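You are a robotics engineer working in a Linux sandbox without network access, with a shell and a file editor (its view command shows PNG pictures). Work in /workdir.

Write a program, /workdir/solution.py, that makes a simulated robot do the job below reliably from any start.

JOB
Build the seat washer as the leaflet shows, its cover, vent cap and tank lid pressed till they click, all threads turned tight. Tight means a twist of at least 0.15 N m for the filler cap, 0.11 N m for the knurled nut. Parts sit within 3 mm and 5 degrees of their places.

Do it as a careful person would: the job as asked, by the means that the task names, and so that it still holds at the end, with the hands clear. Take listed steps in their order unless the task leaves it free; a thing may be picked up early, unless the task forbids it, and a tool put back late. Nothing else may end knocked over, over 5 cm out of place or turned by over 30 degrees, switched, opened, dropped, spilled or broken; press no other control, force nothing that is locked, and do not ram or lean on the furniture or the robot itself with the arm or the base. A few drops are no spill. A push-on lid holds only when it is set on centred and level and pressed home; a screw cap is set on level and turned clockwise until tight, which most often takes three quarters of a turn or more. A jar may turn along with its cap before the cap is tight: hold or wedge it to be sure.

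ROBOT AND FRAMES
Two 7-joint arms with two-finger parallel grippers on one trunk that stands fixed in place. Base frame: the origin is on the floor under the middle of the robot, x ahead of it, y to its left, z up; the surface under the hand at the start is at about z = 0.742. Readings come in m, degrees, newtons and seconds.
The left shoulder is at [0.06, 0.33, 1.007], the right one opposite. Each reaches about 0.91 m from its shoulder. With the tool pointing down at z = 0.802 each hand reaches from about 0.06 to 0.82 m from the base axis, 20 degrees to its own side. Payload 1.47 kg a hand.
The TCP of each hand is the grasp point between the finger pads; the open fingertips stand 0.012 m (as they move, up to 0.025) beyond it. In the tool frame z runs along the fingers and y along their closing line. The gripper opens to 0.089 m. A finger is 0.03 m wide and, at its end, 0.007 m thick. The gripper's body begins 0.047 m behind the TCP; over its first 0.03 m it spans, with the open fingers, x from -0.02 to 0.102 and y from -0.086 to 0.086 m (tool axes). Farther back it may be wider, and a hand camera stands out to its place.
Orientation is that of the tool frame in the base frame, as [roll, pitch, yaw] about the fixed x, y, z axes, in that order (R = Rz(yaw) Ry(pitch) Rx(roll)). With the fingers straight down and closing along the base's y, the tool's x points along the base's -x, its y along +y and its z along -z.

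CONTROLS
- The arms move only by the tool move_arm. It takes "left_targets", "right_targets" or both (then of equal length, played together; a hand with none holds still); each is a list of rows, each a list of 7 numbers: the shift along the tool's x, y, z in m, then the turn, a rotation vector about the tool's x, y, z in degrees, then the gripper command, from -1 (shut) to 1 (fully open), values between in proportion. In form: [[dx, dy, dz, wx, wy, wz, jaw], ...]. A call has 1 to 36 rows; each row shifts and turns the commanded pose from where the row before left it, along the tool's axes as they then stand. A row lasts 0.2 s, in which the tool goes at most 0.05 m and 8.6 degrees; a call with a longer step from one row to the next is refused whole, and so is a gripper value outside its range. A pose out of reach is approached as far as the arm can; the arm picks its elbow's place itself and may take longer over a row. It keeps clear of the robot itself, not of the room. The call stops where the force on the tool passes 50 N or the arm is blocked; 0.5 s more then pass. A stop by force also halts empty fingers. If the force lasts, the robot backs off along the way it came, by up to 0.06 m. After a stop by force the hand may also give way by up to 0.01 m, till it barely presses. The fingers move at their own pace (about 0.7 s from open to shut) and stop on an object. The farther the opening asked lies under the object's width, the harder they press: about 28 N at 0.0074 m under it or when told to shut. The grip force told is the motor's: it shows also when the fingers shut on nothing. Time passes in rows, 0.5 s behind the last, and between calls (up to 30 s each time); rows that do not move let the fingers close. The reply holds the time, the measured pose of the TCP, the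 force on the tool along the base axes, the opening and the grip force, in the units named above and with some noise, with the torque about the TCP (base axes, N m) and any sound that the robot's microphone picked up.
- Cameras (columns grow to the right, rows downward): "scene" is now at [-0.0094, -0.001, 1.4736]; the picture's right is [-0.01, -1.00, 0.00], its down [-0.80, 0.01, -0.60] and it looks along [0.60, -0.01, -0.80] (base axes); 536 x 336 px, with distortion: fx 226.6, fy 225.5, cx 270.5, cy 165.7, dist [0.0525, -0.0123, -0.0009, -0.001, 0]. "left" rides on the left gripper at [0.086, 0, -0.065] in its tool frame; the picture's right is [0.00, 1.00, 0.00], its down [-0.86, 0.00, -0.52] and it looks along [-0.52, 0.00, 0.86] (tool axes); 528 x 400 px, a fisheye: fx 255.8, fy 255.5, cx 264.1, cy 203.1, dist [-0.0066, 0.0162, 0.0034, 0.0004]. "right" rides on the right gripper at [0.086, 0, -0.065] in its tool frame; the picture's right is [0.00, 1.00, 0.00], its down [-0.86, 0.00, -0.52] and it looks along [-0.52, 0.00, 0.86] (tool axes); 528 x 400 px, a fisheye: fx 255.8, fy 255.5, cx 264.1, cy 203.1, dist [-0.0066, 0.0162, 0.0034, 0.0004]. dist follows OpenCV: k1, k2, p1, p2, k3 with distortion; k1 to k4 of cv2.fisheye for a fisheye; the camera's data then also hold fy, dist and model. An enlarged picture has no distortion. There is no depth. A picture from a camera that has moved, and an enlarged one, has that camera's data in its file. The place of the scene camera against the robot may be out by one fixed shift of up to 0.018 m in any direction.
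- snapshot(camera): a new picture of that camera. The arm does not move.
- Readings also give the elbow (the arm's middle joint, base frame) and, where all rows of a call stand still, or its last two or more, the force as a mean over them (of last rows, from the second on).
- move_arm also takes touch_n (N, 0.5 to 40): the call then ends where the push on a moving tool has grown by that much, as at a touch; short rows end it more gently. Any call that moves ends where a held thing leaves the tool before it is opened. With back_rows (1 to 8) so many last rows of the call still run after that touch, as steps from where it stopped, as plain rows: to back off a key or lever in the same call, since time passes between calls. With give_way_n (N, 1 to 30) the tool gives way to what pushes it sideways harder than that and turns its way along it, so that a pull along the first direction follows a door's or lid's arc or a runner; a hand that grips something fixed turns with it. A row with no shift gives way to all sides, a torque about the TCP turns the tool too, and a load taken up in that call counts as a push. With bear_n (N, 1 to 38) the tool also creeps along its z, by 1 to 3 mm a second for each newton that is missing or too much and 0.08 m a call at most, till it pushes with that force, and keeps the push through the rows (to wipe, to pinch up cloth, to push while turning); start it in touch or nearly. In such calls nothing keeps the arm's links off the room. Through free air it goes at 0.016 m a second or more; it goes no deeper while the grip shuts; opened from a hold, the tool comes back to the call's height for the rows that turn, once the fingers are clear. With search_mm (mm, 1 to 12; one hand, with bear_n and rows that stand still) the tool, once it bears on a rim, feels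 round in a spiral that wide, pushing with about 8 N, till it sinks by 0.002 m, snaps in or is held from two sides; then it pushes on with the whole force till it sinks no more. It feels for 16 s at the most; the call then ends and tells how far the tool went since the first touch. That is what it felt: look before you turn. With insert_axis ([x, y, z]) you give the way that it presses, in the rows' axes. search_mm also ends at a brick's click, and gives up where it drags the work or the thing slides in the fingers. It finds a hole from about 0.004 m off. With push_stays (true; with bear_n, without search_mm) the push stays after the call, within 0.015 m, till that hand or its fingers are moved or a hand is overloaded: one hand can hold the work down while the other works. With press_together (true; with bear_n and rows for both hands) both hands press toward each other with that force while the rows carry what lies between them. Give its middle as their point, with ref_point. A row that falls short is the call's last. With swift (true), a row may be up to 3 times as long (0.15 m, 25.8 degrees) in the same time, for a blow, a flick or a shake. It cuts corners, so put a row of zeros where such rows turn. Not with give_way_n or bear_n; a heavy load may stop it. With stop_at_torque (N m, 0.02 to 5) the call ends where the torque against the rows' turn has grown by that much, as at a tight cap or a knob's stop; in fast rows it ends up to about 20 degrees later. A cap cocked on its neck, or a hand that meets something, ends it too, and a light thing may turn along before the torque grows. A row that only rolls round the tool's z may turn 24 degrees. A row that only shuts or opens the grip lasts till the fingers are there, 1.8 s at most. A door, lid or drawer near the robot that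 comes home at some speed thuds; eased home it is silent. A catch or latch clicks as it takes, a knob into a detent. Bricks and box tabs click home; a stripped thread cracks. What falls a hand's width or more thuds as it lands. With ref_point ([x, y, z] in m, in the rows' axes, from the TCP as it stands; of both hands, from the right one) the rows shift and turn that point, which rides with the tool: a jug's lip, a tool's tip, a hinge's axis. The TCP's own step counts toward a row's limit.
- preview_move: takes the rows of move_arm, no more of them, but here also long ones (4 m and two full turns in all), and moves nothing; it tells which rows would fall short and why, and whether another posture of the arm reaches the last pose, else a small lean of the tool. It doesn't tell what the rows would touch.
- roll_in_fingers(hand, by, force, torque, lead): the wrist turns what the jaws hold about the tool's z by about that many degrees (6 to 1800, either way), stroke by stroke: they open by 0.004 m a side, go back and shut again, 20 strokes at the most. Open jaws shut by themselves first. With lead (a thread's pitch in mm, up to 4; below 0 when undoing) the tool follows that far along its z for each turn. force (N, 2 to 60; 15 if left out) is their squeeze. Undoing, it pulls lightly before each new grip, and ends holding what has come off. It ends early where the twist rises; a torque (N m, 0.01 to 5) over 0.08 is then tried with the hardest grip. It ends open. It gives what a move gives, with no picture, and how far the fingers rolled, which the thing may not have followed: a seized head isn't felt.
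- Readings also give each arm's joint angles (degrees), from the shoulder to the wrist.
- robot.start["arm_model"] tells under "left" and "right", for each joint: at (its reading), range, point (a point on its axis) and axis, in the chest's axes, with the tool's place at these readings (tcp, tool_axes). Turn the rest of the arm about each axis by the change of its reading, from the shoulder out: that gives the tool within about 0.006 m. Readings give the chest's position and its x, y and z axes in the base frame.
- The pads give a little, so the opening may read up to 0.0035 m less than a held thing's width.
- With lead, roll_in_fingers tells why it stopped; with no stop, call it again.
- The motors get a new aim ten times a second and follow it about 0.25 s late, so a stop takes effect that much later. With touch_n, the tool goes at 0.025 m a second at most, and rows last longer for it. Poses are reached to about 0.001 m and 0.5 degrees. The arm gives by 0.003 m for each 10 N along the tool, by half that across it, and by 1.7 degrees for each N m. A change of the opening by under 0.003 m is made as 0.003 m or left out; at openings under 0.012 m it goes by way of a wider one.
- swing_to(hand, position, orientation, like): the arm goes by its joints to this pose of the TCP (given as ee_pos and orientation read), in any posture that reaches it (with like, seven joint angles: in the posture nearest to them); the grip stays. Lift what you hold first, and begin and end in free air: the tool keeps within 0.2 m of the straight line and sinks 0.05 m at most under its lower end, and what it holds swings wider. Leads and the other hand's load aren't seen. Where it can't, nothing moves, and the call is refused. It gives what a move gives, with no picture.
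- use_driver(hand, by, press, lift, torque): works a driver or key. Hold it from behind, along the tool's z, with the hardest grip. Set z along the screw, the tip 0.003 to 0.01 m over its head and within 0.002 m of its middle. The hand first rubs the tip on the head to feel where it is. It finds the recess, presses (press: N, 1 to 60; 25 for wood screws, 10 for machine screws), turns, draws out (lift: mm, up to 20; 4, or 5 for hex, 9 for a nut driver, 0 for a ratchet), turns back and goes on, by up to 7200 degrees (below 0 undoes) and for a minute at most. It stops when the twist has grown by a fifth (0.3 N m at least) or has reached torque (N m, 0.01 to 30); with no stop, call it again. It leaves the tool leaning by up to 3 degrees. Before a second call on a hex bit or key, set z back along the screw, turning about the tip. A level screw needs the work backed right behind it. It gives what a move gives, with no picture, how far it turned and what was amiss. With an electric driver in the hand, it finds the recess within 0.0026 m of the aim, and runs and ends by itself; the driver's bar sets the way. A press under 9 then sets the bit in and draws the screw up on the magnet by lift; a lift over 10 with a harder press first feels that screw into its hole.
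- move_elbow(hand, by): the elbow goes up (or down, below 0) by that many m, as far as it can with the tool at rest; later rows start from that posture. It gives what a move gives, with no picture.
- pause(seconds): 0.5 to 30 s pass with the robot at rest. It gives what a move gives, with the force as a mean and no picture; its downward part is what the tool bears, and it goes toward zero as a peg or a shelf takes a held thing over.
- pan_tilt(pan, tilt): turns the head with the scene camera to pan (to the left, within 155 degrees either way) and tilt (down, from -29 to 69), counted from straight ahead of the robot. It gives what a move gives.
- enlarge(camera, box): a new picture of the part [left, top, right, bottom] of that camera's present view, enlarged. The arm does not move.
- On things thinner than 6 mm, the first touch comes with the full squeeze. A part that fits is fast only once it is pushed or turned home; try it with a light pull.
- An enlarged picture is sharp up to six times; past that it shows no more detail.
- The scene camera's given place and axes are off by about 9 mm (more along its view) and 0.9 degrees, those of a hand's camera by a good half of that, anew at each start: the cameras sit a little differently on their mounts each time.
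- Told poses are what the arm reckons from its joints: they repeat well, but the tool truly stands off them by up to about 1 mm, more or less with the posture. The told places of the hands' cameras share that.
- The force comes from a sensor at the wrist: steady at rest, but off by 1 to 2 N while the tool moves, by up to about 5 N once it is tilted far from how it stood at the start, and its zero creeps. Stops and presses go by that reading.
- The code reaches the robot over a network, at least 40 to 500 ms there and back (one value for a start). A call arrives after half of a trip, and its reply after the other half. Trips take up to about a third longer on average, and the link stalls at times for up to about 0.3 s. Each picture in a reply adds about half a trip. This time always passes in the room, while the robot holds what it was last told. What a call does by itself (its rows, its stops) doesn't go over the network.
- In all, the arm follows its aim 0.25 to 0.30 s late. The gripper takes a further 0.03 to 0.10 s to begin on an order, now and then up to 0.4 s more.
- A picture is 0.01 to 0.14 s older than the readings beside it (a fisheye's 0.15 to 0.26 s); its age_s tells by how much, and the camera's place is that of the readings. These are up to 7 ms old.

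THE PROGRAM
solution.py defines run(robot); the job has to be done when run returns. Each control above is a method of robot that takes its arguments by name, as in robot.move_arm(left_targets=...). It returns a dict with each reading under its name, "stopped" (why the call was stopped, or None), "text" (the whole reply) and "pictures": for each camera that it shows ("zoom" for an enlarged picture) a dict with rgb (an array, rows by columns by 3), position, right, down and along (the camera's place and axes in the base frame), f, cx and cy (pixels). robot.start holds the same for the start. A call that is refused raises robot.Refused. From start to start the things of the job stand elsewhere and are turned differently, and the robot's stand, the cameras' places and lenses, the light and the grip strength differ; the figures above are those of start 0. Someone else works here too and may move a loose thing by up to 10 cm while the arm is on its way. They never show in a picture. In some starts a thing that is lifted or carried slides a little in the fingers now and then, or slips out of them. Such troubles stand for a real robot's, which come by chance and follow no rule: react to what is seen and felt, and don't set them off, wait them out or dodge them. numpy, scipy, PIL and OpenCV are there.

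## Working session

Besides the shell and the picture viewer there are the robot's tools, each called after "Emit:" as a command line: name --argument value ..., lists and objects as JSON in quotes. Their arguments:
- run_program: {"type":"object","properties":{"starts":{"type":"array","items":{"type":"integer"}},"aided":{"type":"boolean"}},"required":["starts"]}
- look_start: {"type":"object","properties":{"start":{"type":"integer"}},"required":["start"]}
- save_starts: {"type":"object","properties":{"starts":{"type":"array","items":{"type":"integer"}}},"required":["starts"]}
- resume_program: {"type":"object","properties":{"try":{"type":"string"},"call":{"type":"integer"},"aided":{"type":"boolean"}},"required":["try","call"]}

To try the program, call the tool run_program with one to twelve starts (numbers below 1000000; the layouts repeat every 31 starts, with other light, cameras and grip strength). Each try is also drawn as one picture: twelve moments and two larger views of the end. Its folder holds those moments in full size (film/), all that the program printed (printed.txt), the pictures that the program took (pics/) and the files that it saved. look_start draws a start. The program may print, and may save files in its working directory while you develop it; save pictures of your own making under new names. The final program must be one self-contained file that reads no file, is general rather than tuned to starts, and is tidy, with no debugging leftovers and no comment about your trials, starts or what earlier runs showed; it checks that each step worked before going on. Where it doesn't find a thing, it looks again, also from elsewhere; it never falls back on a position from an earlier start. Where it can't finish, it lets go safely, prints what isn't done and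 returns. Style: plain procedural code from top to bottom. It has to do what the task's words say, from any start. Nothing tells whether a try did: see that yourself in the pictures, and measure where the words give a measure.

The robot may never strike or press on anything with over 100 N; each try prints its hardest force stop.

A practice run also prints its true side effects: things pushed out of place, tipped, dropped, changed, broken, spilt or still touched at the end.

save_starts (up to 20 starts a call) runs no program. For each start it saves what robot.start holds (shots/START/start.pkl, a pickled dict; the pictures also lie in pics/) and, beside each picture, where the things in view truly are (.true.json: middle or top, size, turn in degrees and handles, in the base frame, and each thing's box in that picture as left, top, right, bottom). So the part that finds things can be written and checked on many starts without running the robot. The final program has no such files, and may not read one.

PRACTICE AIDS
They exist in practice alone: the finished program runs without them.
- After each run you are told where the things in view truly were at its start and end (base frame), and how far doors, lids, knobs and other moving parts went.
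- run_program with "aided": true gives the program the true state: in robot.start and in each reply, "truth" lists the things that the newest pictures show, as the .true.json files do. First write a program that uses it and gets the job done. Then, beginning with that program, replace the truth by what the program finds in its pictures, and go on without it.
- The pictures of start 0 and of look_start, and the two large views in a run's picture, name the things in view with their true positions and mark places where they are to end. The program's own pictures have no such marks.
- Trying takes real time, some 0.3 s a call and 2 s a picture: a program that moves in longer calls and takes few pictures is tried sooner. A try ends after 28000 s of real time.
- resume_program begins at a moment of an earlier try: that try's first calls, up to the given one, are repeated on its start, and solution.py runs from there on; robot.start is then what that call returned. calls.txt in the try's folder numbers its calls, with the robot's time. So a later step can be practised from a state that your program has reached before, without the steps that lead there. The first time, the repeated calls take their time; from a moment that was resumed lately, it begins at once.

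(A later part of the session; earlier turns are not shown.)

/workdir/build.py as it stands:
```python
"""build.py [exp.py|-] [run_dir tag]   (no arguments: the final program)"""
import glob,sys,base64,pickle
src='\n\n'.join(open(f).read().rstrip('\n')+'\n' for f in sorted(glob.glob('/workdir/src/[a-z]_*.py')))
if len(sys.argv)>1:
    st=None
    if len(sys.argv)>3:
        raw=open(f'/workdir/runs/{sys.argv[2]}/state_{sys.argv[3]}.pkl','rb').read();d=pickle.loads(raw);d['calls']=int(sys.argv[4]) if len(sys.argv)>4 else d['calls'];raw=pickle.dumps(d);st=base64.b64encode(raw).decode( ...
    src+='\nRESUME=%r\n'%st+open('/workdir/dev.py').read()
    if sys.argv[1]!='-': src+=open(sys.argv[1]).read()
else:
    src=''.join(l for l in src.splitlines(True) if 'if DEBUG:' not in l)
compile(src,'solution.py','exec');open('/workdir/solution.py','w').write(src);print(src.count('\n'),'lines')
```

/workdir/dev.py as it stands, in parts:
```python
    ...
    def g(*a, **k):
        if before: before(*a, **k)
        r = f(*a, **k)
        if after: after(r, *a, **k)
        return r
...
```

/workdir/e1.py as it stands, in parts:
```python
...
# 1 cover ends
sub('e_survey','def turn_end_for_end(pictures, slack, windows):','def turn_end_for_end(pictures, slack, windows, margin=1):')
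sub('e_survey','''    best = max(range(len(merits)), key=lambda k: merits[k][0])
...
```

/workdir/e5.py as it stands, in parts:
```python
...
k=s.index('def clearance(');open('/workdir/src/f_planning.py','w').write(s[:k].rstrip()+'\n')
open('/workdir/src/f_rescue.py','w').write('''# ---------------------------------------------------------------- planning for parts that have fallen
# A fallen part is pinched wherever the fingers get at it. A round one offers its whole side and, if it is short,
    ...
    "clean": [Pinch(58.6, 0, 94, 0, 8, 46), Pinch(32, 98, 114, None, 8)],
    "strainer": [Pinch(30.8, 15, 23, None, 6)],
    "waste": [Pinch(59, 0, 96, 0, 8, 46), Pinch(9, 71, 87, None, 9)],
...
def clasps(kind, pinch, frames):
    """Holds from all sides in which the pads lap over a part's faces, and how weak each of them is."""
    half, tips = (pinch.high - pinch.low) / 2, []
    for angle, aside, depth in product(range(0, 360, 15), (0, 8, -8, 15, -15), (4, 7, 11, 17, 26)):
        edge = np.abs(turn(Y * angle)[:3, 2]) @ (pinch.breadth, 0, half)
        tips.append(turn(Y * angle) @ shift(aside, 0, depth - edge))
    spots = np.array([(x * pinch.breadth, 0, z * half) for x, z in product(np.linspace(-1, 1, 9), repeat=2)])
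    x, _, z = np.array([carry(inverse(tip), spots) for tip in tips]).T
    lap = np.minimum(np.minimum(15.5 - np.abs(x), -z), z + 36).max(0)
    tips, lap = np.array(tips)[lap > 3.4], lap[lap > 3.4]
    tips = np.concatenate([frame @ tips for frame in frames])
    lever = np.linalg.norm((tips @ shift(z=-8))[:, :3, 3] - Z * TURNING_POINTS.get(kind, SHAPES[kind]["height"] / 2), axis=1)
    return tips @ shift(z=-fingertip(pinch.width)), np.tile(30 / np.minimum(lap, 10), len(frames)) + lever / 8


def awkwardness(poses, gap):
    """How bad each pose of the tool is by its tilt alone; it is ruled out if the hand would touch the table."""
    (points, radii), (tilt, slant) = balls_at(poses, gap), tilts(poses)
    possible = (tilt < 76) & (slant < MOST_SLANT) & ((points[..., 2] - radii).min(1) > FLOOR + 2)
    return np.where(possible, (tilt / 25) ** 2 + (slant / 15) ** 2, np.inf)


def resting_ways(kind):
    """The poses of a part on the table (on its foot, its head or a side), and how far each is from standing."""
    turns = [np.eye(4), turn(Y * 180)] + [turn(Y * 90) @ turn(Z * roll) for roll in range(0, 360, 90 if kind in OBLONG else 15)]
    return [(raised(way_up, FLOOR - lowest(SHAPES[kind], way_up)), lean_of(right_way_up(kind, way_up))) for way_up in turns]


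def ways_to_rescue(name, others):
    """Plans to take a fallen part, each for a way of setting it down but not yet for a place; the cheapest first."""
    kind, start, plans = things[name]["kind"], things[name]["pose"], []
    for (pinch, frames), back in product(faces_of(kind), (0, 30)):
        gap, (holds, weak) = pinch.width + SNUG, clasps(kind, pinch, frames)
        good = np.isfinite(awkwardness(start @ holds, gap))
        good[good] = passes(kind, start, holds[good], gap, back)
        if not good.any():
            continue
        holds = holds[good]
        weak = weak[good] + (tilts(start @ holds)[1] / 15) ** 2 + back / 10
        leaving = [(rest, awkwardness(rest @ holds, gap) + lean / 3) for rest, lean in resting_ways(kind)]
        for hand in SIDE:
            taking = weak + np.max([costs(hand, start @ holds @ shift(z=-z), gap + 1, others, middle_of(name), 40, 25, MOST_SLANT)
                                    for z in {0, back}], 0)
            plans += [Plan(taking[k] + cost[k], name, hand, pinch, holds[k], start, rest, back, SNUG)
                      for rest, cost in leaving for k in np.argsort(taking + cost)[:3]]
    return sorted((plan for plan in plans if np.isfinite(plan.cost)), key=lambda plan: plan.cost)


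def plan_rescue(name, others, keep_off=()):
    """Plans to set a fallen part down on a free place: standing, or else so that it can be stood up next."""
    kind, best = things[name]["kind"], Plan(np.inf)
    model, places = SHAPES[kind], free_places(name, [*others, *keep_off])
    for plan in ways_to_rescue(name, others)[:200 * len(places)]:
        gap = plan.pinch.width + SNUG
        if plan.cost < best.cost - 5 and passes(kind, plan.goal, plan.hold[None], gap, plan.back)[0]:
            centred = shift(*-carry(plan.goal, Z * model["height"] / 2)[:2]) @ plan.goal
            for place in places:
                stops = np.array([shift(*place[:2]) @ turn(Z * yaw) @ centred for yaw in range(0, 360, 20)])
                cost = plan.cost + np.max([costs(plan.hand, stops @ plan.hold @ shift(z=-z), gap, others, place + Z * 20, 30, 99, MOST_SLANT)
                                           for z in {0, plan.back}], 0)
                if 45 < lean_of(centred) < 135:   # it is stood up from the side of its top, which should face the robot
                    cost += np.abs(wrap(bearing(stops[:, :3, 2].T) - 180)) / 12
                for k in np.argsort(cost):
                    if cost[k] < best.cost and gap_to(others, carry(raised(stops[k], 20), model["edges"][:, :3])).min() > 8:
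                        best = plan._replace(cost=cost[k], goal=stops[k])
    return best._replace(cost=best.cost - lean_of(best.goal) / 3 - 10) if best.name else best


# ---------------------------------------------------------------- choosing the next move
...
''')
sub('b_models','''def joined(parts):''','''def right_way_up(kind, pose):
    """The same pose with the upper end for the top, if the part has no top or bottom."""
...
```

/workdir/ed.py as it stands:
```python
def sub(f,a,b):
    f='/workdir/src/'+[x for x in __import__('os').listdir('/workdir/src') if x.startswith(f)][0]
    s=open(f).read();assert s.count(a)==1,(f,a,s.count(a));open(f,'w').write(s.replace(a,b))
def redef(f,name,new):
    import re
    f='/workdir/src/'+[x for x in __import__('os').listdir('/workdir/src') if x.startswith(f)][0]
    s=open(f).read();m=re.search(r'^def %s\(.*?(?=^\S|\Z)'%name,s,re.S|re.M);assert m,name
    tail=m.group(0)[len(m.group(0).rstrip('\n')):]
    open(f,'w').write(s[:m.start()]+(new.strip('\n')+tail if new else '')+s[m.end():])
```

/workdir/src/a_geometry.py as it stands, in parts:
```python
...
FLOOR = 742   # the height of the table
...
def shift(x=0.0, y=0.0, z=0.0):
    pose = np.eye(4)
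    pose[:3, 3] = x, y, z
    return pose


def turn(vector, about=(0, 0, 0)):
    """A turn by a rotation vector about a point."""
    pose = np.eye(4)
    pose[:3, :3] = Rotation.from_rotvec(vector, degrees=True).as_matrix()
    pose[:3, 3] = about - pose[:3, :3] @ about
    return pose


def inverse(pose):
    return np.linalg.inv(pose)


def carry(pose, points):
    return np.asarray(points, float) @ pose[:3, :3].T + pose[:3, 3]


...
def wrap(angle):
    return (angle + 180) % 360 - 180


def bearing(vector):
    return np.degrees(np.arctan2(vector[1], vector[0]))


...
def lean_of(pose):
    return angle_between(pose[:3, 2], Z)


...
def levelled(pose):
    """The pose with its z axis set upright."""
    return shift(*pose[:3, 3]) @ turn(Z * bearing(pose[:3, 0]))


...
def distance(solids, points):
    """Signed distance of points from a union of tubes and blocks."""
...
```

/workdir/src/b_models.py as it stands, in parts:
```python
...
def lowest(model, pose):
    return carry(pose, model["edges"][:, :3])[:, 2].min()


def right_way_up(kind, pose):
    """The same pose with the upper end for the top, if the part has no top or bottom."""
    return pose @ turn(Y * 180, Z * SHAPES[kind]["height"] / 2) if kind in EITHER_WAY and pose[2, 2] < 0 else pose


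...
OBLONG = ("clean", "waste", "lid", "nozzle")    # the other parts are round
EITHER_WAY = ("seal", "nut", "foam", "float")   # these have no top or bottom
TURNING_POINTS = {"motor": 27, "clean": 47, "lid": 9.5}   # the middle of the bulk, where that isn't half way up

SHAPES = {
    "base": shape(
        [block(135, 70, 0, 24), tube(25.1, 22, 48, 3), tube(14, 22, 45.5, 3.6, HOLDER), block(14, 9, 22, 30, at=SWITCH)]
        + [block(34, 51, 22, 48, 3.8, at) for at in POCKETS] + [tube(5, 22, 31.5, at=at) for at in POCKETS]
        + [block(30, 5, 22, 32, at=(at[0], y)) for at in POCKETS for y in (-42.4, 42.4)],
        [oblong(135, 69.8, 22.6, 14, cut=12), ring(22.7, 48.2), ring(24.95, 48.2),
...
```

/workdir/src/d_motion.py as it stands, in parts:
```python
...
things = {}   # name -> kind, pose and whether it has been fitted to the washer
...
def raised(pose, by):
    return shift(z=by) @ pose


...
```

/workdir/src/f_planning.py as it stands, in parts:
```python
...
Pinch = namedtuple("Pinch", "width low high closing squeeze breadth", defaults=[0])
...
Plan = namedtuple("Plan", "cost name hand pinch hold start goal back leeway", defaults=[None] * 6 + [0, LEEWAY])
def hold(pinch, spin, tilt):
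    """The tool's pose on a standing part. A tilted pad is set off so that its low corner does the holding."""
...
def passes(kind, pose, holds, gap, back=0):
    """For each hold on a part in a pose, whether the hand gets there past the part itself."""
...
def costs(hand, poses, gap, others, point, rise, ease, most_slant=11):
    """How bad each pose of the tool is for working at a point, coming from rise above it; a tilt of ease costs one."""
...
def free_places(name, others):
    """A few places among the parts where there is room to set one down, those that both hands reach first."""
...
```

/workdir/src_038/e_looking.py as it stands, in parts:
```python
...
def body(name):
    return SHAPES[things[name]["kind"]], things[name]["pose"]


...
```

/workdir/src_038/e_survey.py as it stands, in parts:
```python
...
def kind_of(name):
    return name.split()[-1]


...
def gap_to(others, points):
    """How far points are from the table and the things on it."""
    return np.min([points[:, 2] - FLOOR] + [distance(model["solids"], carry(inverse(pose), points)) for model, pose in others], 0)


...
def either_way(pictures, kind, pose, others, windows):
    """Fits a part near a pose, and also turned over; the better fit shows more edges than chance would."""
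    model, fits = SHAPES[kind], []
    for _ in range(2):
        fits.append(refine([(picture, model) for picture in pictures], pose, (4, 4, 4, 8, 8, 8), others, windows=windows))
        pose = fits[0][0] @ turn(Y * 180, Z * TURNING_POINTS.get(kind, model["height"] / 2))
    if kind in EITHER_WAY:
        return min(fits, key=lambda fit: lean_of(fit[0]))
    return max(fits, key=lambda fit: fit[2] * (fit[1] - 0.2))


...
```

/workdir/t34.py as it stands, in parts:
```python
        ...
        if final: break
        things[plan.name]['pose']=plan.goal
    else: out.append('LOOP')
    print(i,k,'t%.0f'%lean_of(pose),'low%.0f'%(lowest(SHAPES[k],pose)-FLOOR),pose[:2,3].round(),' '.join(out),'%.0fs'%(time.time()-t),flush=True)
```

```bash
cd /workdir; cat src/c_vision.py src/h_threads.py; cat drops.py; cat dv.py
```

```text
# ---------------------------------------------------------------- matching models to pictures
# A picture is an enlarged (pinhole) view with the camera's pose and the hand it rides on.

def pixels(picture, points):
    local = carry(inverse(picture["camera"]), points)
    return local[..., :2] / np.maximum(local[..., 2:], 1.0) * picture["f"] + picture["centre"]


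def sample(image, at):
    at = np.asarray(at, np.float32)
    flat = at.reshape(-1, at.shape[-2], 2)
    found = [cv2.remap(image, flat[k:k + 30000], None, cv2.INTER_LINEAR, borderMode=cv2.BORDER_REPLICATE)
             for k in range(0, len(flat), 30000)]
    return np.concatenate(found).reshape(at.shape[:-1] + image.shape[2:])


def in_frame(picture, at):
    return ((at > 3) & (at < np.array(picture["rgb"].shape[1::-1]) - 4)).all(-1)


def pixels_per_mm(picture, point):
    return picture["f"] / max(carry(inverse(picture["camera"]), point)[2], 30)


def develop(picture):
    """Adds a smoothed copy with the shadows lifted, and its level of noise."""
    tone = cv2.GaussianBlur(16 * np.sqrt(picture["rgb"].astype(np.float32) + 8), (0, 0), 0.8)
    noise = np.median(np.linalg.norm(np.diff(tone, axis=1), axis=2))
    return dict(picture, tone=tone, noise=max(noise, 0.6), fields={})


def unhidden(points, eye, model, pose, margin):
    """Which points are seen from the eye past a body, found by marching along the lines of sight."""
    points, eye = carry(inverse(pose), points), carry(inverse(pose), eye)
    ray, length = unit(eye - points), np.linalg.norm(eye - points, axis=1)
    to_middle = Z * model["height"] / 2 - points
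    nearest = np.clip((to_middle * ray).sum(1), 0, length)
    size = span(model)
    live = np.flatnonzero(np.linalg.norm(to_middle - nearest[:, None] * ray, axis=1) < size)
    seen, gone = np.ones(len(points), bool), np.full(len(points), 0.8)
    for _ in range(45):
        if not len(live):
            break
        gap = distance(model["solids"], points[live] + ray[live] * gone[live, None])
        seen[live[gap < margin]] = False
        gone[live] += np.maximum(gap, 0.7)
        live = live[(gap >= margin) & (gone[live] < np.minimum(length[live] - 20, nearest[live] + size))]
    return seen


def outline(picture, model, pose, others):
    """The model's edge samples that the picture should show."""
    eye = picture["camera"][:3, 3]
    edges = [model["edges"]]
    for radius, low, high, x, y in model["walls"]:
        local = carry(inverse(pose), eye) - (x, y, 0)
        if np.hypot(*local[:2]) > 1.5 * radius:
            for s in (-1, 1):
                a = np.arctan2(local[1], local[0]) + s * np.arccos(radius / np.hypot(*local[:2]))
                foot = radius * np.array([np.cos(a), np.sin(a), 0]) + (x, y, 0)
                edges.append(line(foot + Z * low, foot + Z * high, int(np.clip((high - low) / 3, 3, 20))))
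    edges = np.vstack(edges)
    edges = edges[in_frame(picture, pixels(picture, carry(pose, edges[:, :3])))]
    if others is None:
        return edges
    edges = edges[unhidden(carry(pose, edges[:, :3]), eye, model, pose, -0.35)]
    for body, place in [(hand_shape(picture["gap"]), picture["tool"] @ FINGER_OFFSET), *others]:
        edges = edges[unhidden(carry(pose, edges[:, :3]), eye, body, place, -0.1)]
    return edges


def edge_normals(picture, pose, edges):
    at = pixels(picture, carry(pose, edges[:, :3]))
    along = unit(pixels(picture, carry(pose, edges[:, :3] + 0.1 * edges[:, 3:])) - at)
    return at, along[:, ::-1] * (1, -1)


def edge_field(picture, level):
    """The direction of edges (as a doubled angle) in the picture made smaller by 2 ** (level / 2).

    If the picture has a gate, only edges beside it count.
    """
    if level not in picture["fields"]:
        factor = 2 ** (-level / 2)
        small = cv2.resize(picture["tone"], None, fx=factor, fy=factor, interpolation=cv2.INTER_AREA)
        dx, dy = cv2.Sobel(small, -1, 1, 0) / 8, cv2.Sobel(small, -1, 0, 1) / 8
        xx, yy, xy = (dx * dx).sum(2), (dy * dy).sum(2), (dx * dy).sum(2)
        field = np.dstack([xx - yy, 2 * xy]) / (xx + yy + 25 + 4 * np.median(xx + yy))[..., None]
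        field[[0, -1]], field[:, [0, -1]] = 0, 0
        if "gate" in picture:
            field *= cv2.dilate(cv2.resize(picture["gate"], field.shape[1::-1], interpolation=cv2.INTER_AREA), None)[..., None]
        picture["fields"][level] = cv2.GaussianBlur(field, (0, 0), 0.7), factor
    return picture["fields"][level]


def sweep(pictures, model, poses, shifts, step, others=()):
    """Tries each pose with each shift and returns the one whose edges run most like the pictures', with its score."""
    best = (0, poses[0])
    for pose in poses:
        total, count = np.zeros(len(shifts)), 1
        for picture in pictures:
            edges = outline(picture, model, pose, others)
            if len(edges) < 8:
                continue
            cell = step * pixels_per_mm(picture, carry(pose, Z * model["height"]))
            field, factor = edge_field(picture, max(0, int(round(2 * np.log2(cell / 1.3)))))
            at, normal = edge_normals(picture, pose, edges)
            apart = np.unique(np.round(at / cell / 1.5) @ (1, 4096), return_index=True)[1]
            wanted = np.c_[normal[:, 0] ** 2 - normal[:, 1] ** 2, 2 * normal[:, 0] * normal[:, 1]][apart]
            points, moves = carry(inverse(picture["camera"]) @ pose, edges[apart, :3]), shifts @ picture["camera"][:3, :3]
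            x, y, z = (np.add.outer(moves[:, k], points[:, k], dtype=np.float32) for k in range(3))
            zoom, centre = np.float32(picture["f"] * factor) / z, np.float32((picture["centre"] + 0.5) * factor - 0.5)
            found = cv2.remap(field, x * zoom + centre[0], y * zoom + centre[1], cv2.INTER_LINEAR)
            total += found.reshape(len(shifts), -1) @ np.float32(wanted.ravel())
            count += len(apart)
        if total.max() / np.sqrt(count) > best[0]:
            best = (total.max() / np.sqrt(count), shift(*shifts[total.argmax()]) @ pose)
    return best


def grid(step, *spans):
    """Shifts on a grid; each span is a direction and how far to go along it either way."""
    shifts = np.zeros((1, 3))
    for direction, reach in spans:
        count = int(np.ceil(reach / step))
        shifts = (shifts[:, None] + np.arange(-count, count + 1)[:, None] * step * direction).reshape(-1, 3)
    return shifts


def nearest_edges(picture, at, normal, window):
    """For each sample: how far along its normal the likeliest edge lies, in pixels, and its strength."""
    steps = np.arange(-np.ceil(window) - 1, np.ceil(window) + 1.1, 0.5)
    spots = at[:, None] + normal[:, None] * steps[:, None]
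    along = normal[:, None, ::-1] * (1, -1)
    profile = sum(sample(picture["tone"], spots + k * along) for k in (-1.2, 0, 1.2)) / 3
    slope, steps = np.linalg.norm(profile[:, 2:] - profile[:, :-2], axis=2), steps[1:-1]
    peaks = (slope[:, 1:-1] > slope[:, :-2]) & (slope[:, 1:-1] >= slope[:, 2:])
    merit = peaks * np.minimum(slope[:, 1:-1], 25) ** 0.7 * np.exp(-1.5 * (steps[1:-1] / window) ** 2)
    rows, k = np.arange(len(at)), merit.argmax(1) + 1
    before, top, after = slope[rows, k - 1], slope[rows, k], slope[rows, k + 1]
    between = 0.25 * (before - after) / np.minimum(before - 2 * top + after, -1e-6)
    return steps[k] + np.clip(between, -0.25, 0.25), top * (merit.max(1) > 0) / picture["noise"]


def refine(views, pose, slack, others=(), axes=np.eye(3), expected=None, windows=(1.5, 1.0, 0.6, 0.4, 0.4)):
    """Fits a pose to the edges in views, which are pairs of a picture and a model.

    slack tells how far the pose may stray from the expected one: three shifts along
    the axes and three turns about them. Returns the pose, the share of the model's
    edges that were found, and how many were in view.
    """
    expected = pose if expected is None else expected
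    middle = Z * views[0][1]["height"] * 0.7
    share, count = 0.0, 0
    for window in windows:
        pivot, rows, found = carry(pose, middle), [], []
        for picture, model in views:
            edges = outline(picture, model, pose, others)
            if not len(edges):
                continue
            scale = pixels_per_mm(picture, pivot)
            at, normal = edge_normals(picture, pose, edges)
            miss, strength = nearest_edges(picture, at, normal, max(window * scale, 1.5))
            points = carry(pose, edges[:, :3])
            moves = [np.broadcast_to(a, points.shape) for a in axes.T] + [np.cross(np.radians(a), points - pivot) for a in axes.T]
            slopes = np.array([((pixels(picture, points + 0.01 * m) - at) * normal).sum(1) * 100 for m in moves]).T
            scatter = np.hypot(0.3, 0.1 * scale)
            rows.append(np.c_[slopes / scatter, miss / scatter, np.clip((strength - 1.5) / 3, 0, 1)])
            found.append((strength > 2.2) & (np.abs(miss) < 2.5 * scatter))
        if not rows:
            return pose, 0.0, 0
        rows, found = np.vstack(rows), np.concatenate(found)
        share, count = found.mean(), len(found)
        slopes, miss, trust = rows[:, :6], rows[:, 6], rows[:, 7] * min(1, 60 / count)
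        strayed = np.r_[(pivot - carry(expected, middle)) @ axes, turn_of(pose @ inverse(expected)) @ axes]
        stiffness, change = 1 / np.square(slack), np.zeros(6)
        for _ in range(6):
            weight = trust / (1 + ((miss - slopes @ change) / (1 + 2 * window)) ** 2) ** 2
            change = np.linalg.solve(slopes.T * weight @ slopes + np.diag(stiffness),
                                     slopes.T * weight @ miss - stiffness * strayed)
        pose = shift(*axes @ change[:3]) @ turn(axes @ change[3:], pivot) @ pose
    return pose, share, count


# ---------------------------------------------------------------- making parts fast

# For each part that clicks: the opening of the fingers whose tips press on it, and the height at which they do.
CLICKS = {"cover": (42, 104), "vent": (30, 23), "lid": (4, 27.6)}
# For each thread: its pitch, and the twist to turn it to, which lies well over the one asked for.
THREADS = {"nut": (1.0, 0.15), "cap": (3.0, 0.21)}


def come_over(step, hand, pose, rise, gap):
    """Brings the hand over a pose in the frame of a fitted part, and looks where that part is exactly."""
    goal = leaned(hand, raised(things[step.name]["pose"] @ pose, rise))
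    if np.linalg.norm((tool(hand) - goal)[:2, 3]) > 30 or angle_between(tool(hand)[:3, 2], goal[:3, 2]) > 15:
        swing(hand, at_height(hand, goal, HIGH))
    go(hand, goal)
    grip(hand, gap)
    check_seated(step, hand, step.rest)


def click(step):
    """Presses a part home with the fingertips."""
    name, (gap, top) = step.name, CLICKS[step.name]
    presses = np.array([shift(z=top) @ pointing(spin, tilt) @ shift(np.clip(3.5 * tilt, -14, 14), 0, -fingertip(gap))
                        for spin in range(0, 360, 15) for tilt in range(-16, 17, 4)])
    poses = things[name]["pose"] @ presses
    cost = {hand: costs(hand, poses, gap, bodies(name), poses[0, :3, 3], 30, 4) + [miss(hand, pose) / 60 for pose in poses]
            for hand in SIDE}
    hand = min(SIDE, key=lambda hand: cost[hand].min())
    if not np.isfinite(cost[hand].min()):
        raise Trouble("no hand can press it")
    chosen = presses[cost[hand].argmin()]
    take_turn(hand)
    come_over(step, hand, chosen, 30, gap)
    on_it = things[name]["pose"] @ chosen
    go(hand, raised(on_it, 6), step=12)
    if not move(hand, raised(on_it, -7), step=2, touch_n=4)["stopped"]:
        raise Trouble("the fingertips missed it")
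    for force in (22, 30, 38):
        press(hand, -Z, force, 8)
        if name in now["fast"] and now["catches"] >= len(now["fast"] & set(CLICKS)):
            break
    go(hand, raised(on_it, 30), step=12)
    if name not in now["fast"]:
        things[name]["fitted"] = False
        raise Trouble("it doesn't click")


def strokes_for(name, hand, others, most):
    """The longest clockwise run of holds, 10 degrees apart, in which the hand can turn a part where it sits."""
    pose, pinch, best = things[name]["pose"], PINCHES[name][0], []
    facing = outward(hand, pose @ hold(pinch, 0, 0)) - bearing(pose[:3, 0])
    for tilt in range(0, 21, 4):
        holds = np.array([hold(pinch, facing + roll, tilt) for roll in range(140, -141, -10)])
        good = (spare_reach(hand, raised(pose @ holds, 8)) > 5) & (room(pose @ holds, pinch.width + 8, others) > 1)
        for first in sorted(range(len(good)), key=lambda k: abs(k + most / 2 - len(good) / 2)):
            count = np.argmin(np.r_[good[first:first + most], False])
            if count > len(best) + 1:
                best = holds[first:first + count]
    return best


def arc(hand, name, end):
    """Poses that lead the hand round a part's axis to the end pose."""
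    middle, start = things[name]["pose"], tool(hand)
    roll = roll_between(hand, start, end)
    unrolled = turn(-middle[:3, 2] * roll, middle[:3, 3]) @ end
    shares = np.linspace(0, 1, int(abs(roll) / 19.5) + 2)[1:]
    return [turn(middle[:3, 2] * roll * k, middle[:3, 3]) @ between(hand, start, unrolled, k) for k in shares]


def come_round(step, hand, holds):
    """Brings the open fingers down round a part that sits on its thread."""
    if len(holds) < 4:
        raise Trouble("there is no room to turn it")
    come_over(step, hand, holds[0], 30, PINCHES[step.name][0].width + 8)
    pose = things[step.name]["pose"] @ holds[0]
    go(hand, leaned(hand, raised(pose, 22)), step=12)
    lower(hand, pose)


def stroke(step, hand, holds, **options):
    """Rolls back round a part, grips it, turns it through the holds and lets go.

    Returns after how many degrees the turn was stopped, if it was.
    """
    name, pinch = step.name, PINCHES[step.name][0]
    start = things[name]["pose"]
    move(hand, *arc(hand, name, start @ holds[0]), bend=21, rest=2, swift=True)
    go(hand, start @ holds[0])
    take_hold(hand, pinch, gently=False)
    lead = np.clip(height_over(place_of(step), start), 0, THREADS[name][0] * (len(holds) - 1) / 36)
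    stopped = move(hand, *arc(hand, name, start @ shift(z=-lead) @ holds[-1]), **options)["stopped"]
    turned = abs(roll_between(hand, start @ holds[0], tool(hand)))
    things[name]["pose"] = start @ shift(z=-min(lead, THREADS[name][0] * turned / 360))
    grip(hand, pinch.width + 8)
    return turned if stopped else None


def steady_motor(hand):
    """Pinches the impeller from the side with the other hand, so that the motor can't turn along with the nut.

    Returns the holds in which this hand can turn the nut beside it.
    """
    helper, impeller, pinch = other(hand), things["impeller"]["pose"], PINCHES["impeller"][0]
    toward = bearing(shoulder(helper) - impeller[:3, 3]) - bearing(impeller[:3, 0])
    best = (-np.inf, None, [])
    for aside in range(-60, 61, 10):
        for tilt in (50, 55, 60):
            pose = impeller @ shift(z=4) @ pointing(toward + aside, -tilt) @ shift(12.5, 0, 7 - fingertip(pinch.width))
            free = room(np.array([raised(pose, by) for by in (0, 30, 60)]), pinch.width + LEEWAY, bodies("impeller", "nut")).min()
            if free > 2:
                holds = strokes_for("nut", hand, bodies("nut") + [(hand_shape(pinch.width), pose)], 6)
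                merit = 3 * len(holds) - 40 / free - abs(aside) / 20 - abs(tilt - 55) / 5
                if merit > best[0]:
                    best = (merit, pose, holds)
    _, pose, holds = best
    if len(holds) < 4:
        raise Trouble("there is no room to hold the motor")
    take_turn(helper)
    swing(helper, raised(pose, 170))
    grip(helper, pinch.width + LEEWAY)
    go(helper, raised(pose, 35))
    lower(helper, pose)
    take_hold(helper, pinch)
    return holds


def screw(step):
    """Turns a part that rests on the start of its thread down until it is tight."""
    name, pinch, (pitch, torque) = step.name, PINCHES[step.name][0], THREADS[step.name]
    hand = max(SIDE, key=lambda hand: spare_reach(hand, place_of(step) @ hold(pinch, 0, 0)))
    take_turn(hand)
    holds = strokes_for(name, hand, bodies(name), 29 if name == "nut" else 14)
    come_round(step, hand, holds)
    now["fast"].add(name)
    if name == "nut":
        turns = np.clip(height_over(place_of(step), things[name]["pose"]) + 2, 0, step.rest + 1) / pitch
        for _ in range(int(np.ceil(turns * 36 / (len(holds) - 1)))):
            stroke(step, hand, holds, bend=21, rest=1, swift=True)
        let_go(hand, pinch)
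        holds = steady_motor(hand)
        come_round(step, hand, holds)
    before = None
    for _ in range(40):
        stop = stroke(step, hand, holds, bend=4, stop_at_torque=torque)
        if before is not None and stop is not None and stop < 30:
            break
        before = stop
    else:
        raise Trouble("it doesn't get tight")
    let_go(hand, pinch)
    check_seated(step, hand, 0)
    if name == "nut":
        park(hand)
        let_go(other(hand), PINCHES["impeller"][0])
exec(open('dv.py').read())
def samples():
    S=[]
    for f in sorted(glob.glob('runs/036*/log.txt')):
        for l in open(f):
            if l.startswith('DROP'):
                a=l.split('|');t=eval(a[3]);S.append(dict(run=f.split('/')[1],name=a[0][5:].strip(),ids=eval(a[1]),last=np.array(eval(a[2])),c=None if not t else np.array(t[0])*1000,tilt=t and t[1],yaw=t and t[2]))
    return S
def load(s):
    P=[loadpic(s['run'],i) for i in s['ids']];restore(P[-1])
    for w,c in zip(P[::2],P[1::2]): c['mat']=w['mat']
    return P[::2],P[1::2]
SYM=('seal','nut','foam','float')
def judge(s,pose):
    k=kind_of(s['name'])
    if pose is None: return False,'none'
    d=np.linalg.norm(carry(pose,Z*SHAPES[k]['height']/2)-s['c']);e=abs(lean_of(pose)-s['tilt'])
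    if k in SYM: e=min(e,abs(180-lean_of(pose)-s['tilt']))
    return d<5 and e<8,'d%.0f t%.0f/%d'%(d,lean_of(pose),s['tilt'])
import glob,pickle,sys,time
for f in sorted(glob.glob('/workdir/src/[a-y]_*.py')): exec(compile(open(f).read(),f,'exec'))
from mont import mont
now['failed']=[]
np.set_printoptions(precision=2,suppress=True,linewidth=170)
def oldpic(p,mount=None):
    T=np.eye(4);T[:3,3]=p['tool'][0]*1000;T[:3,:3]=p['tool'][1]
    return develop(dict(rgb=p['rgb'],f=p['f'],centre=np.array([p['cx'],p['cy']]),tool=T,camera=T@(CAMERA_MOUNT if mount is None else mount),gap=p.get('gap',.0888)*1000))
def oldmount(c):
    return CAMERA_MOUNT@shift(*c[:3]*1000)@turn(np.degrees(c[3:]))
def overlay(pic,items,sc=1,gamma=False):
    im=pic['rgb']
    if gamma: im=(np.sqrt(im/255.)*255).astype(np.uint8)
    im=cv2.resize(im,None,fx=sc,fy=sc,interpolation=cv2.INTER_CUBIC)
    for model,pose,others in items:
        for p in pixels(pic,carry(pose,outline(pic,model,pose,others)[:,:3])):
            cv2.circle(im,(int(((p[0]+.5)*sc-.5)*16),int(((p[1]+.5)*sc-.5)*16)),14,(255,0,255),-1,cv2.LINE_AA,4)
    return im
def pstr(T): return '%s tilt %.1f yaw %.1f'%(T[:3,3].round(2),angle_between(T[:3,2],Z),bearing(T[:3,0]))
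def fitparams(make,g,pics,poses,slack=(5,5,1.0,.3,.3,10),prior=0.3):
    """fit named dimensions of a model (edges only) over pictures"""
    from scipy.optimize import least_squares
    K=list(g);x0=np.array([g[k] for k in K],float);x=x0.copy();P0=list(poses);poses=list(poses);n=len(pics)
    for w in(2,1.5,1.0,.7,.5,.5):
        m=make(dict(zip(K,x)));M=[]
        for i,p in enumerate(pics):
            eye=p['camera'][:3,3];E=m['edges'];W=carry(poses[i],E[:,:3])
            ok=in_frame(p,pixels(p,W))&unhidden(W,eye,m,poses[i],-.35)&unhidden(W,eye,hand_shape(p['gap']),p['tool'],-.1)
            at,nr=edge_normals(p,poses[i],E);d,s=nearest_edges(p,at,nr,max(1.5,w*pixels_per_mm(p,poses[i][:3,3])));M.append((at+nr*d[:,None],nr,ok&(s>2)))
        def mk(i,d): return shift(*d[:3])@turn(d[3:],P0[i][:3,3])@P0[i]
        def res(v):
            E=make(dict(zip(K,v)))['edges'];D=v[len(K):].reshape(n,6)
            return np.concatenate([((pixels(p,carry(mk(i,D[i]),E[:,:3]))-M[i][0])*M[i][1]).sum(1)*M[i][2] for i,p in enumerate(pics)]+[(v[:len(K)]-x0)*prior,(D/slack).ravel()*2])
        D=np.zeros(n*6) if w==2 else v[len(K):]
        v=least_squares(res,np.r_[x,D],loss='soft_l1',f_scale=.6,max_nfev=12).x;x=v[:len(K)];poses=[mk(i,v[len(K):].reshape(n,6)[i]) for i in range(n)]
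    return dict(zip(K,x.round(2).tolist())),poses
def loadpic(run,i):
    f=open('/workdir/runs/%s/p%04d.pkl'%(run,i),'rb');p=pickle.load(f);p['rgb']=cv2.imdecode(p['png'],1);p['marks']=[]
    if int(run[:3])<30: p['camera']=p['tool']@FINGER_OFFSET@inverse(p['tool'])@p['camera']
    while True:
        try: p['marks'].append(pickle.load(f))
        except EOFError: break
    if p.get('mat') is None:
        try: p['mat']=mat_colour(p)
        except Exception: pass
    return develop(p)
def restore(p):
    things.clear();things.update(pickle.loads(pickle.dumps(p['things'])));now.update(p['now'])
def showpics(run,ids,out='v.png',cols=3,sc=1,dots=True,gamma=True):
    ims=[]
    for i in ids:
        p=loadpic(run,i);restore(p)
        for n,T in p['marks']: things[n]['pose']=T
        ims.append(overlay(p,[(*body(n),bodies(n)) for n in dict(p['marks'])] if dots else [],1,gamma)[::-1,::-1])
    mont(ims,out,cols,sc)
import json
TRUE = {"washer base": "base", "clean tank": "clean", "strainer": "strainer", "waste tank": "waste", "float": "float", "motor boot": "boot", "motor": "motor", "impeller": "impeller",
        "foam filter": "foam", "brush nozzle": "nozzle", "filler cap": "cap", "tank lid": "lid", "knurled nut": "nut", "motor cover": "cover", "tank seal": "seal", "vent cap": "vent"}
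def truth(s):
    d={}
    for c in ('scene','left','right'):
        t=json.load(open(f'/workdir/shots/{s}/pics/000_{c}.true.json'))
        for x in [v for v in t.values() if isinstance(v,list)][0] if isinstance(t,dict) else t: d[(x['name'],tuple(x['centre']))]=x
    return list(d.values())
def scene(s):
    things.clear()
    for t in truth(s):
        k=TRUE[t["name"]];n=k
        if k=="seal": n="second seal" if "first seal" in things else "first seal"
        T=shift(t["centre"][0]*1000,t["centre"][1]*1000,742)@turn(Z*t["yaw"])
        if t.get('tilt',0)>45: T=raised(T,29)@turn(Y*90)@shift(z=-52)
        things[n]={"kind":k,"pose":T,"fitted":False}
    P=np.array([t["pose"][:2,3] for t in things.values()]);now["area"]=(P.min(0)-30,P.max(0)+30);now['floor']=742
import os
def surveypics(run):
    ids=sorted(int(f[1:5]) for f in os.listdir('/workdir/runs/'+run) if f[0]=='p' and f.endswith('.pkl'))
    P=[loadpic(run,i) for i in ids[4:10]];T={}
    for p in P:
        for t in p['truth']:
            if t['name'] in TRUE: T[(t['name'],tuple(t['centre']))]=t
    return P,list(T.values())
DEBUG=False
def note(*a): print(*a)
def _mark2(*a): pass
def dstr(a,b): return 'd%s r%s'%((b-a)[:3,3].round(2),turn_of(b@inverse(a)).round(2))
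def picids(run): return sorted(int(f[1:5]) for f in os.listdir('/workdir/runs/'+run) if f[0]=='p' and f.endswith('.pkl'))
def rawpic(run,i):
    f=open('/workdir/runs/%s/p%04d.pkl'%(run,i),'rb');p=pickle.load(f);p['marks']=[]
    while True:
        try: p['marks'].append(pickle.load(f))
        except EOFError: break
    return p
def tr(p,kind,near=None):
    c=[t for t in p['truth'] if TRUE.get(t['name'])==kind]
    return min(c,key=lambda t:0 if near is None else np.linalg.norm(np.array(t['centre'])*1000-near)) if c else None
```

```bash
cd /workdir; python3 - <<'E'
s=open('t34.py').read().split('\n')
s[12]="        if n not in(name,'base') and n!=step.parent and distance(body(n)[0]['solids'],carry(inverse(body(n)[1])@pose,SHAPES[k]['edges'][:,:3])).min()<-4: del things[n]"
open('t34.py','w').write('\n'.join(s))
E
python3 build.py - ; export OMP_NUM_THREADS=1; (timeout 550 python3 t34.py 0 > /tmp/b0.txt 2>&1 &) ; timeout 550 python3 t34.py 1 > /tmp/b1.txt 2>&1; sleep 5; cat /tmp/b0.txt /tmp/b1.txt | sort -n
```

```text
2079 lines
1 clean t108 low35 [597. 109.] 37>0B 6 1s
2 waste t98 low0 [702.  21.] NONE 0s
4 float t90 low0 [ 431. -147.] 11>0 9 2s
5 nut t91 low0 [534. 188.] 18>90 -2>90 -2>90 -2>90 -2>90 LOOP 4s
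9 boot t66 low25 [538. -53.] 18>0 14 4s
10 cap t179 low0 [526. 308.] 21>90 9>0 11 6s
11 float t90 low0 [ 512. -277.] -45>180 -61>180 -63>180 -63>180 -63>180 LOOP 10s
13 strainer t73 low0 [743. -58.] 40>0 15 2s
14 motor t89 low0 [ 490. -118.] cover:18>0 18>0 12 6s
15 nozzle t75 low0 [479. -42.] 26>0B 18 2s
16 cover t110 low30 [ 512. -132.] 16>0 7 3s
18 seal t2 low23 [ 703. -123.] 32>0 29 5s
19 strainer t72 low0 [567. -39.] 12>0 16 2s
20 cap t180 low0 [731. 111.] 23>90 9>0 14 5s
23 lid t2 low9 [ 654. -336.] 10 0s
25 float t90 low22 [ 680. -149.] NONE 8s
26 impeller t4 low23 [692. -59.] 24>0 7 8s
30 cap t90 low0 [679. 209.] 0>90 9>0 10 2s
31 foam t42 low25 [ 626. -202.] 19>0 17 6s
32 lid t47 low28 [ 632. -191.] NONE 2s
33 clean t93 low0 [755. 107.] 13>90 11>0 11 2s
35 clean t90 low0 [494. 346.] 59>0 10 1s
36 lid t2 low8 [ 597. -303.] 10 0s
37 seal t1 low49 [669.  87.] 28 1s
41 foam t18 low25 [ 647. -130.] 32 1s
42 nozzle t77 low0 [ 756. -115.] 37>90B 8>0 17 3s
43 float t89 low0 [ 602. -254.] 2>90 11>0 8 3s
44 impeller t131 low26 [649. 107.] 18>90 17>0 8 8s
45 motor t89 low0 [529. 335.] 23>0 13 1s
46 clean t92 low0 [651. 355.] 12>0 10 2s
51 strainer t177 low0 [531. -43.] 2>180 1>180 1>180 1>180 1>180 LOOP 3s
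52 motor t90 low0 [642. 118.] 20>0 15 1s
55 float t87 low0 [ 750. -327.] 5>90 11>0 10 2s
56 waste t0 low48 [733. -54.] NONE 16s
60 motor t64 low26 [648. 111.] 15>0 13 3s
62 cap t133 low25 [697. 148.] NONE 6s
63 lid t25 low31 [690. -14.] NONE 30s
64 cover t90 low0 [502. -33.] 28 0s
66 nut t73 low0 [596. 129.] 18>90 -2>90 -2>90 -2>90 -2>90 LOOP 4s
67 waste t89 low0 [ 880. -233.] 17>0B 11 1s
70 impeller t88 low0 [560. 102.] 2>90 18>0 8 4s
71 lid t3 low8 [ 562. -326.] 16 0s
73 boot t88 low0 [604. 265.] -1>90 14>0 16 4s
74 cover t90 low0 [447. 187.] 18 0s
75 strainer t179 low0 [708. 285.] 2>180 1>180 1>180 1>180 1>180 LOOP 3s
76 motor t83 low0 [556. 105.] 29>0 14 3s
79 strainer t73 low0 [568. 134.] 8>0 13 1s
82 cap t92 low0 [721. 129.] 0>90 9>0 10 3s
83 clean t90 low0 [ 847. -161.] 15>0 11 2s
```

```bash
cd /workdir; cat > e6.py <<'E'
exec(open('ed.py').read())
sub('f_rescue','''    "strainer": [Pinch(30.8, 15, 23, None, 6)],''','''    "strainer": [Pinch(30.8, 15, 23, None, 6), Pinch(21.2, 0, 14, None, 6)],''')
redef('f_rescue','resting_ways','''
def resting_ways(kind):
    """The poses in which a part can be let go over the table, each with the cost of what is then left to do.

    It may be on its foot, on its rim so that it rocks onto its foot, on a side or on its head.
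    """
    model = SHAPES[kind]
    rocking = np.degrees(np.arctan2(model["solids"][0, 3], bulk_of(kind)[2])) - 18
    leans = {0: 0, 90: 25, 180: 40} | ({rocking: 8} if rocking > 25 else {})
    if kind in EITHER_WAY:
        leans |= {180: 0, 180 - rocking: 8}
    ways = []
    for lean, cost in leans.items():
        for roll in range(0, 360 if lean % 180 else 1, 90 if kind in OBLONG else 15):
            way_up = turn(Y * lean) @ turn(Z * roll)
            way_up = shift(*-carry(way_up, Z * model["height"] / 2)[:2], FLOOR - lowest(model, way_up)) @ way_up
            ways.append((raised(way_up, 4 if cost else 0), cost))
    return ways
''')
sub('f_rescue','''Z * TURNING_POINTS.get(kind, SHAPES[kind]["height"] / 2), axis=1)''','''bulk_of(kind), axis=1)''')
sub('e_survey','''turn(Y * 180, Z * TURNING_POINTS.get(kind, model["height"] / 2))''','''turn(Y * 180, bulk_of(kind))''')
sub('b_models','''def right_way_up(''','''def bulk_of(kind):
    """The middle of a part's bulk."""
    return Z * {"motor": 27, "clean": 47, "lid": 9.5}.get(kind, SHAPES[kind]["height"] / 2)


def right_way_up(''')
sub('b_models','''TURNING_POINTS = {"motor": 27, "clean": 47, "lid": 9.5}   # the middle of the bulk, where that isn't half way up
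''','')
sub('f_rescue','''[(rest, awkwardness(rest @ holds, gap) + lean / 3) for rest, lean in resting_ways(kind)]''','''[(rest, awkwardness(rest @ holds, gap) + cost) for rest, cost in resting_ways(kind)]''')
redef('f_rescue','plan_rescue','''
def plan_rescue(name, others, keep_off=()):
    """Plans to set a fallen part down on a free place: standing, or else so that it can be stood up next."""
    kind, best = things[name]["kind"], Plan(np.inf)
    places = free_places(name, [*others, *keep_off])
    for plan in ways_to_rescue(name, others)[:600]:
        gap = plan.pinch.width + SNUG
        if plan.cost > best.cost - 5 or not passes(kind, plan.goal, plan.hold[None], gap, plan.back)[0]:
            continue
        for place in places:
            stops = np.array([shift(*place[:2]) @ turn(Z * yaw) @ plan.goal for yaw in range(0, 360, 20)])
            cost = plan.cost + np.max([costs(plan.hand, stops @ plan.hold @ shift(z=-z), gap, others, place + Z * 20, 30, 99, MOST_SLANT)
                                       for z in {0, plan.back}], 0)
            if abs(plan.goal[2, 2]) < 0.1:   # it is stood up from the side of its top, which should face the robot
                cost += np.abs(wrap(bearing(stops[:, :3, 2].T) - 180)) / 25
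            for k in np.argsort(cost):
                if cost[k] < best.cost and gap_to(others, carry(raised(stops[k], 20), SHAPES[kind]["edges"][:, :3])).min() > 8:
                    best = plan._replace(cost=cost[k], goal=stops[k])
    return best
''')
E
python3 e6.py; python3 build.py -; python3 - <<'E'
s=open('/workdir/t34.py').read()
s=s.replace("        things[plan.name]['pose']=plan.goal\n","""        g=right_way_up(kind_of(plan.name),plan.goal)
        if 1<lean_of(g)<60: g=levelled(raised(g,FLOOR-g[2,3]))
        elif plan.name=='strainer' and 80<lean_of(g)<100: g=turn(np.cross(g[:3,2],Z)*17,g[:3,3])@g
        things[plan.name]['pose']=raised(g,FLOOR-lowest(body(plan.name)[0],g))
""")
open('/workdir/t34.py','w').write(s)
E
export OMP_NUM_THREADS=1; (timeout 550 python3 t34.py 0 > /tmp/b0.txt 2>&1 &) ; timeout 550 python3 t34.py 1 > /tmp/b1.txt 2>&1; sleep 15; cat /tmp/b0.txt /tmp/b1.txt | sort -n; cat t49.py
```

```text
2096 lines
1 clean t108 low35 [597. 109.] 47>0B 6 1s
2 waste t98 low0 [702.  21.] NONE 0s
4 float t90 low0 [ 431. -147.] 20>41 10 2s
5 nut t91 low0 [534. 188.] 53>90 22>41 9>0 9>0 9>0 LOOP 32s
9 boot t66 low25 [538. -53.] 28>0 14 5s
10 cap t179 low0 [526. 308.] 57>90 23>42 9 7s
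11 float t90 low0 [ 512. -277.] 21>139 9 2s
13 strainer t73 low0 [743. -58.] 50>0 15 2s
14 motor t89 low0 [ 490. -118.] cover:28>0 28>0 12 6s
15 nozzle t75 low0 [479. -42.] 36>0B 18 2s
16 cover t110 low30 [ 512. -132.] 26>0 7 3s
18 seal t2 low23 [ 703. -123.] 32>0 29 5s
19 strainer t72 low0 [567. -39.] 22>0 16 2s
20 cap t180 low0 [731. 111.] 55>90 21>0 14 6s
23 lid t2 low9 [ 654. -336.] 10 0s
25 float t90 low22 [ 680. -149.] NONE 9s
26 impeller t4 low23 [692. -59.] 34>0 7 10s
30 cap t90 low0 [679. 209.] 26>42 10 2s
31 foam t42 low25 [ 626. -202.] 29>0 17 7s
32 lid t47 low28 [ 632. -191.] NONE 2s
33 clean t93 low0 [755. 107.] 47>90 22>0 10 2s
35 clean t90 low0 [494. 346.] 69>0 10 1s
36 lid t2 low8 [ 597. -303.] 10 0s
37 seal t1 low49 [669.  87.] 28 1s
41 foam t18 low25 [ 647. -130.] 32 1s
42 nozzle t77 low0 [ 756. -115.] 71>90B 18>0 17 5s
43 float t89 low0 [ 602. -254.] 25>139 8 1s
44 impeller t131 low26 [649. 107.] 51>90 19>58 12 8s
45 motor t89 low0 [529. 335.] 33>0 13 1s
46 clean t92 low0 [651. 355.] 22>0 10 2s
51 strainer t177 low0 [531. -43.] 45>90 16>0 21 9s
52 motor t90 low0 [642. 118.] 30>0 15 2s
55 float t87 low0 [ 750. -327.] 40>90 21>41 10 2s
56 waste t0 low48 [733. -54.] NONE 16s
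60 motor t64 low26 [648. 111.] 25>0 13 4s
62 cap t133 low25 [697. 148.] NONE 7s
63 lid t25 low31 [690. -14.] NONE 30s
64 cover t90 low0 [502. -33.] 28 0s
66 nut t73 low0 [596. 129.] 44>139 15 2s
67 waste t89 low0 [ 880. -233.] 27>0B 11 1s
70 impeller t88 low0 [560. 102.] 23>58 7 3s
71 lid t3 low8 [ 562. -326.] 16 0s
73 boot t88 low0 [604. 265.] 32>32 15 3s
74 cover t90 low0 [447. 187.] 18 0s
75 strainer t179 low0 [708. 285.] 47>90 16>0 12 4s
76 motor t83 low0 [556. 105.] 39>0 14 3s
79 strainer t73 low0 [568. 134.] 18>0 13 2s
82 cap t92 low0 [721. 129.] 22>42 10 2s
83 clean t90 low0 [ 847. -161.] 25>0 11 1s
exec(open('drops.py').read())
S=[s for s in samples() if s['c'] is not None and s['c'][2]>700]
ims=[]
for i in map(int,sys.argv[1:]):
    s=S[i];pose=pickle.load(open('/tmp/fallen%d.pkl'%i,'rb'));name=s['name'];k=kind_of(name)
    p=loadpic(s['run'],s['ids'][1]);restore(p);things[name]['pose']=pose
    im=np.ascontiguousarray(overlay(p,[(*body(name),bodies(name))],1,True)[::-1,::-1])
    cv2.putText(im,'%d %s'%(i,k),(5,30),0,1,(255,255,0),2);ims.append(im)
    print(i,k,'z axes',pose[2,:3].round(2),sorted((round(clearance(name,pose,[body(n)])),n) for n in things if n!=name)[:2])
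mont(ims,'v.png',4,0.7)
```

```bash
cd /workdir; sed -i "s/sorted((round(clearance(name,pose,\[body(n)\])),n) for n in things if n!=name)\[:2\]/''/" t49.py; python3 t49.py 2 25 32 62 63 56 1 42
```

```text
2 waste z axes [ 0.97 -0.21 -0.14] 
25 float z axes [-1.  0. -0.] 
32 lid z axes [-0.65  0.33  0.68] 
62 cap z axes [-0.72  0.16 -0.68] 
63 lid z axes [-0.12  0.41  0.9 ] 
56 waste z axes [-0.  0.  1.] 
1 clean z axes [-0.95  0.08 -0.31] 
42 nozzle z axes [-0.76  0.61  0.22] 
```

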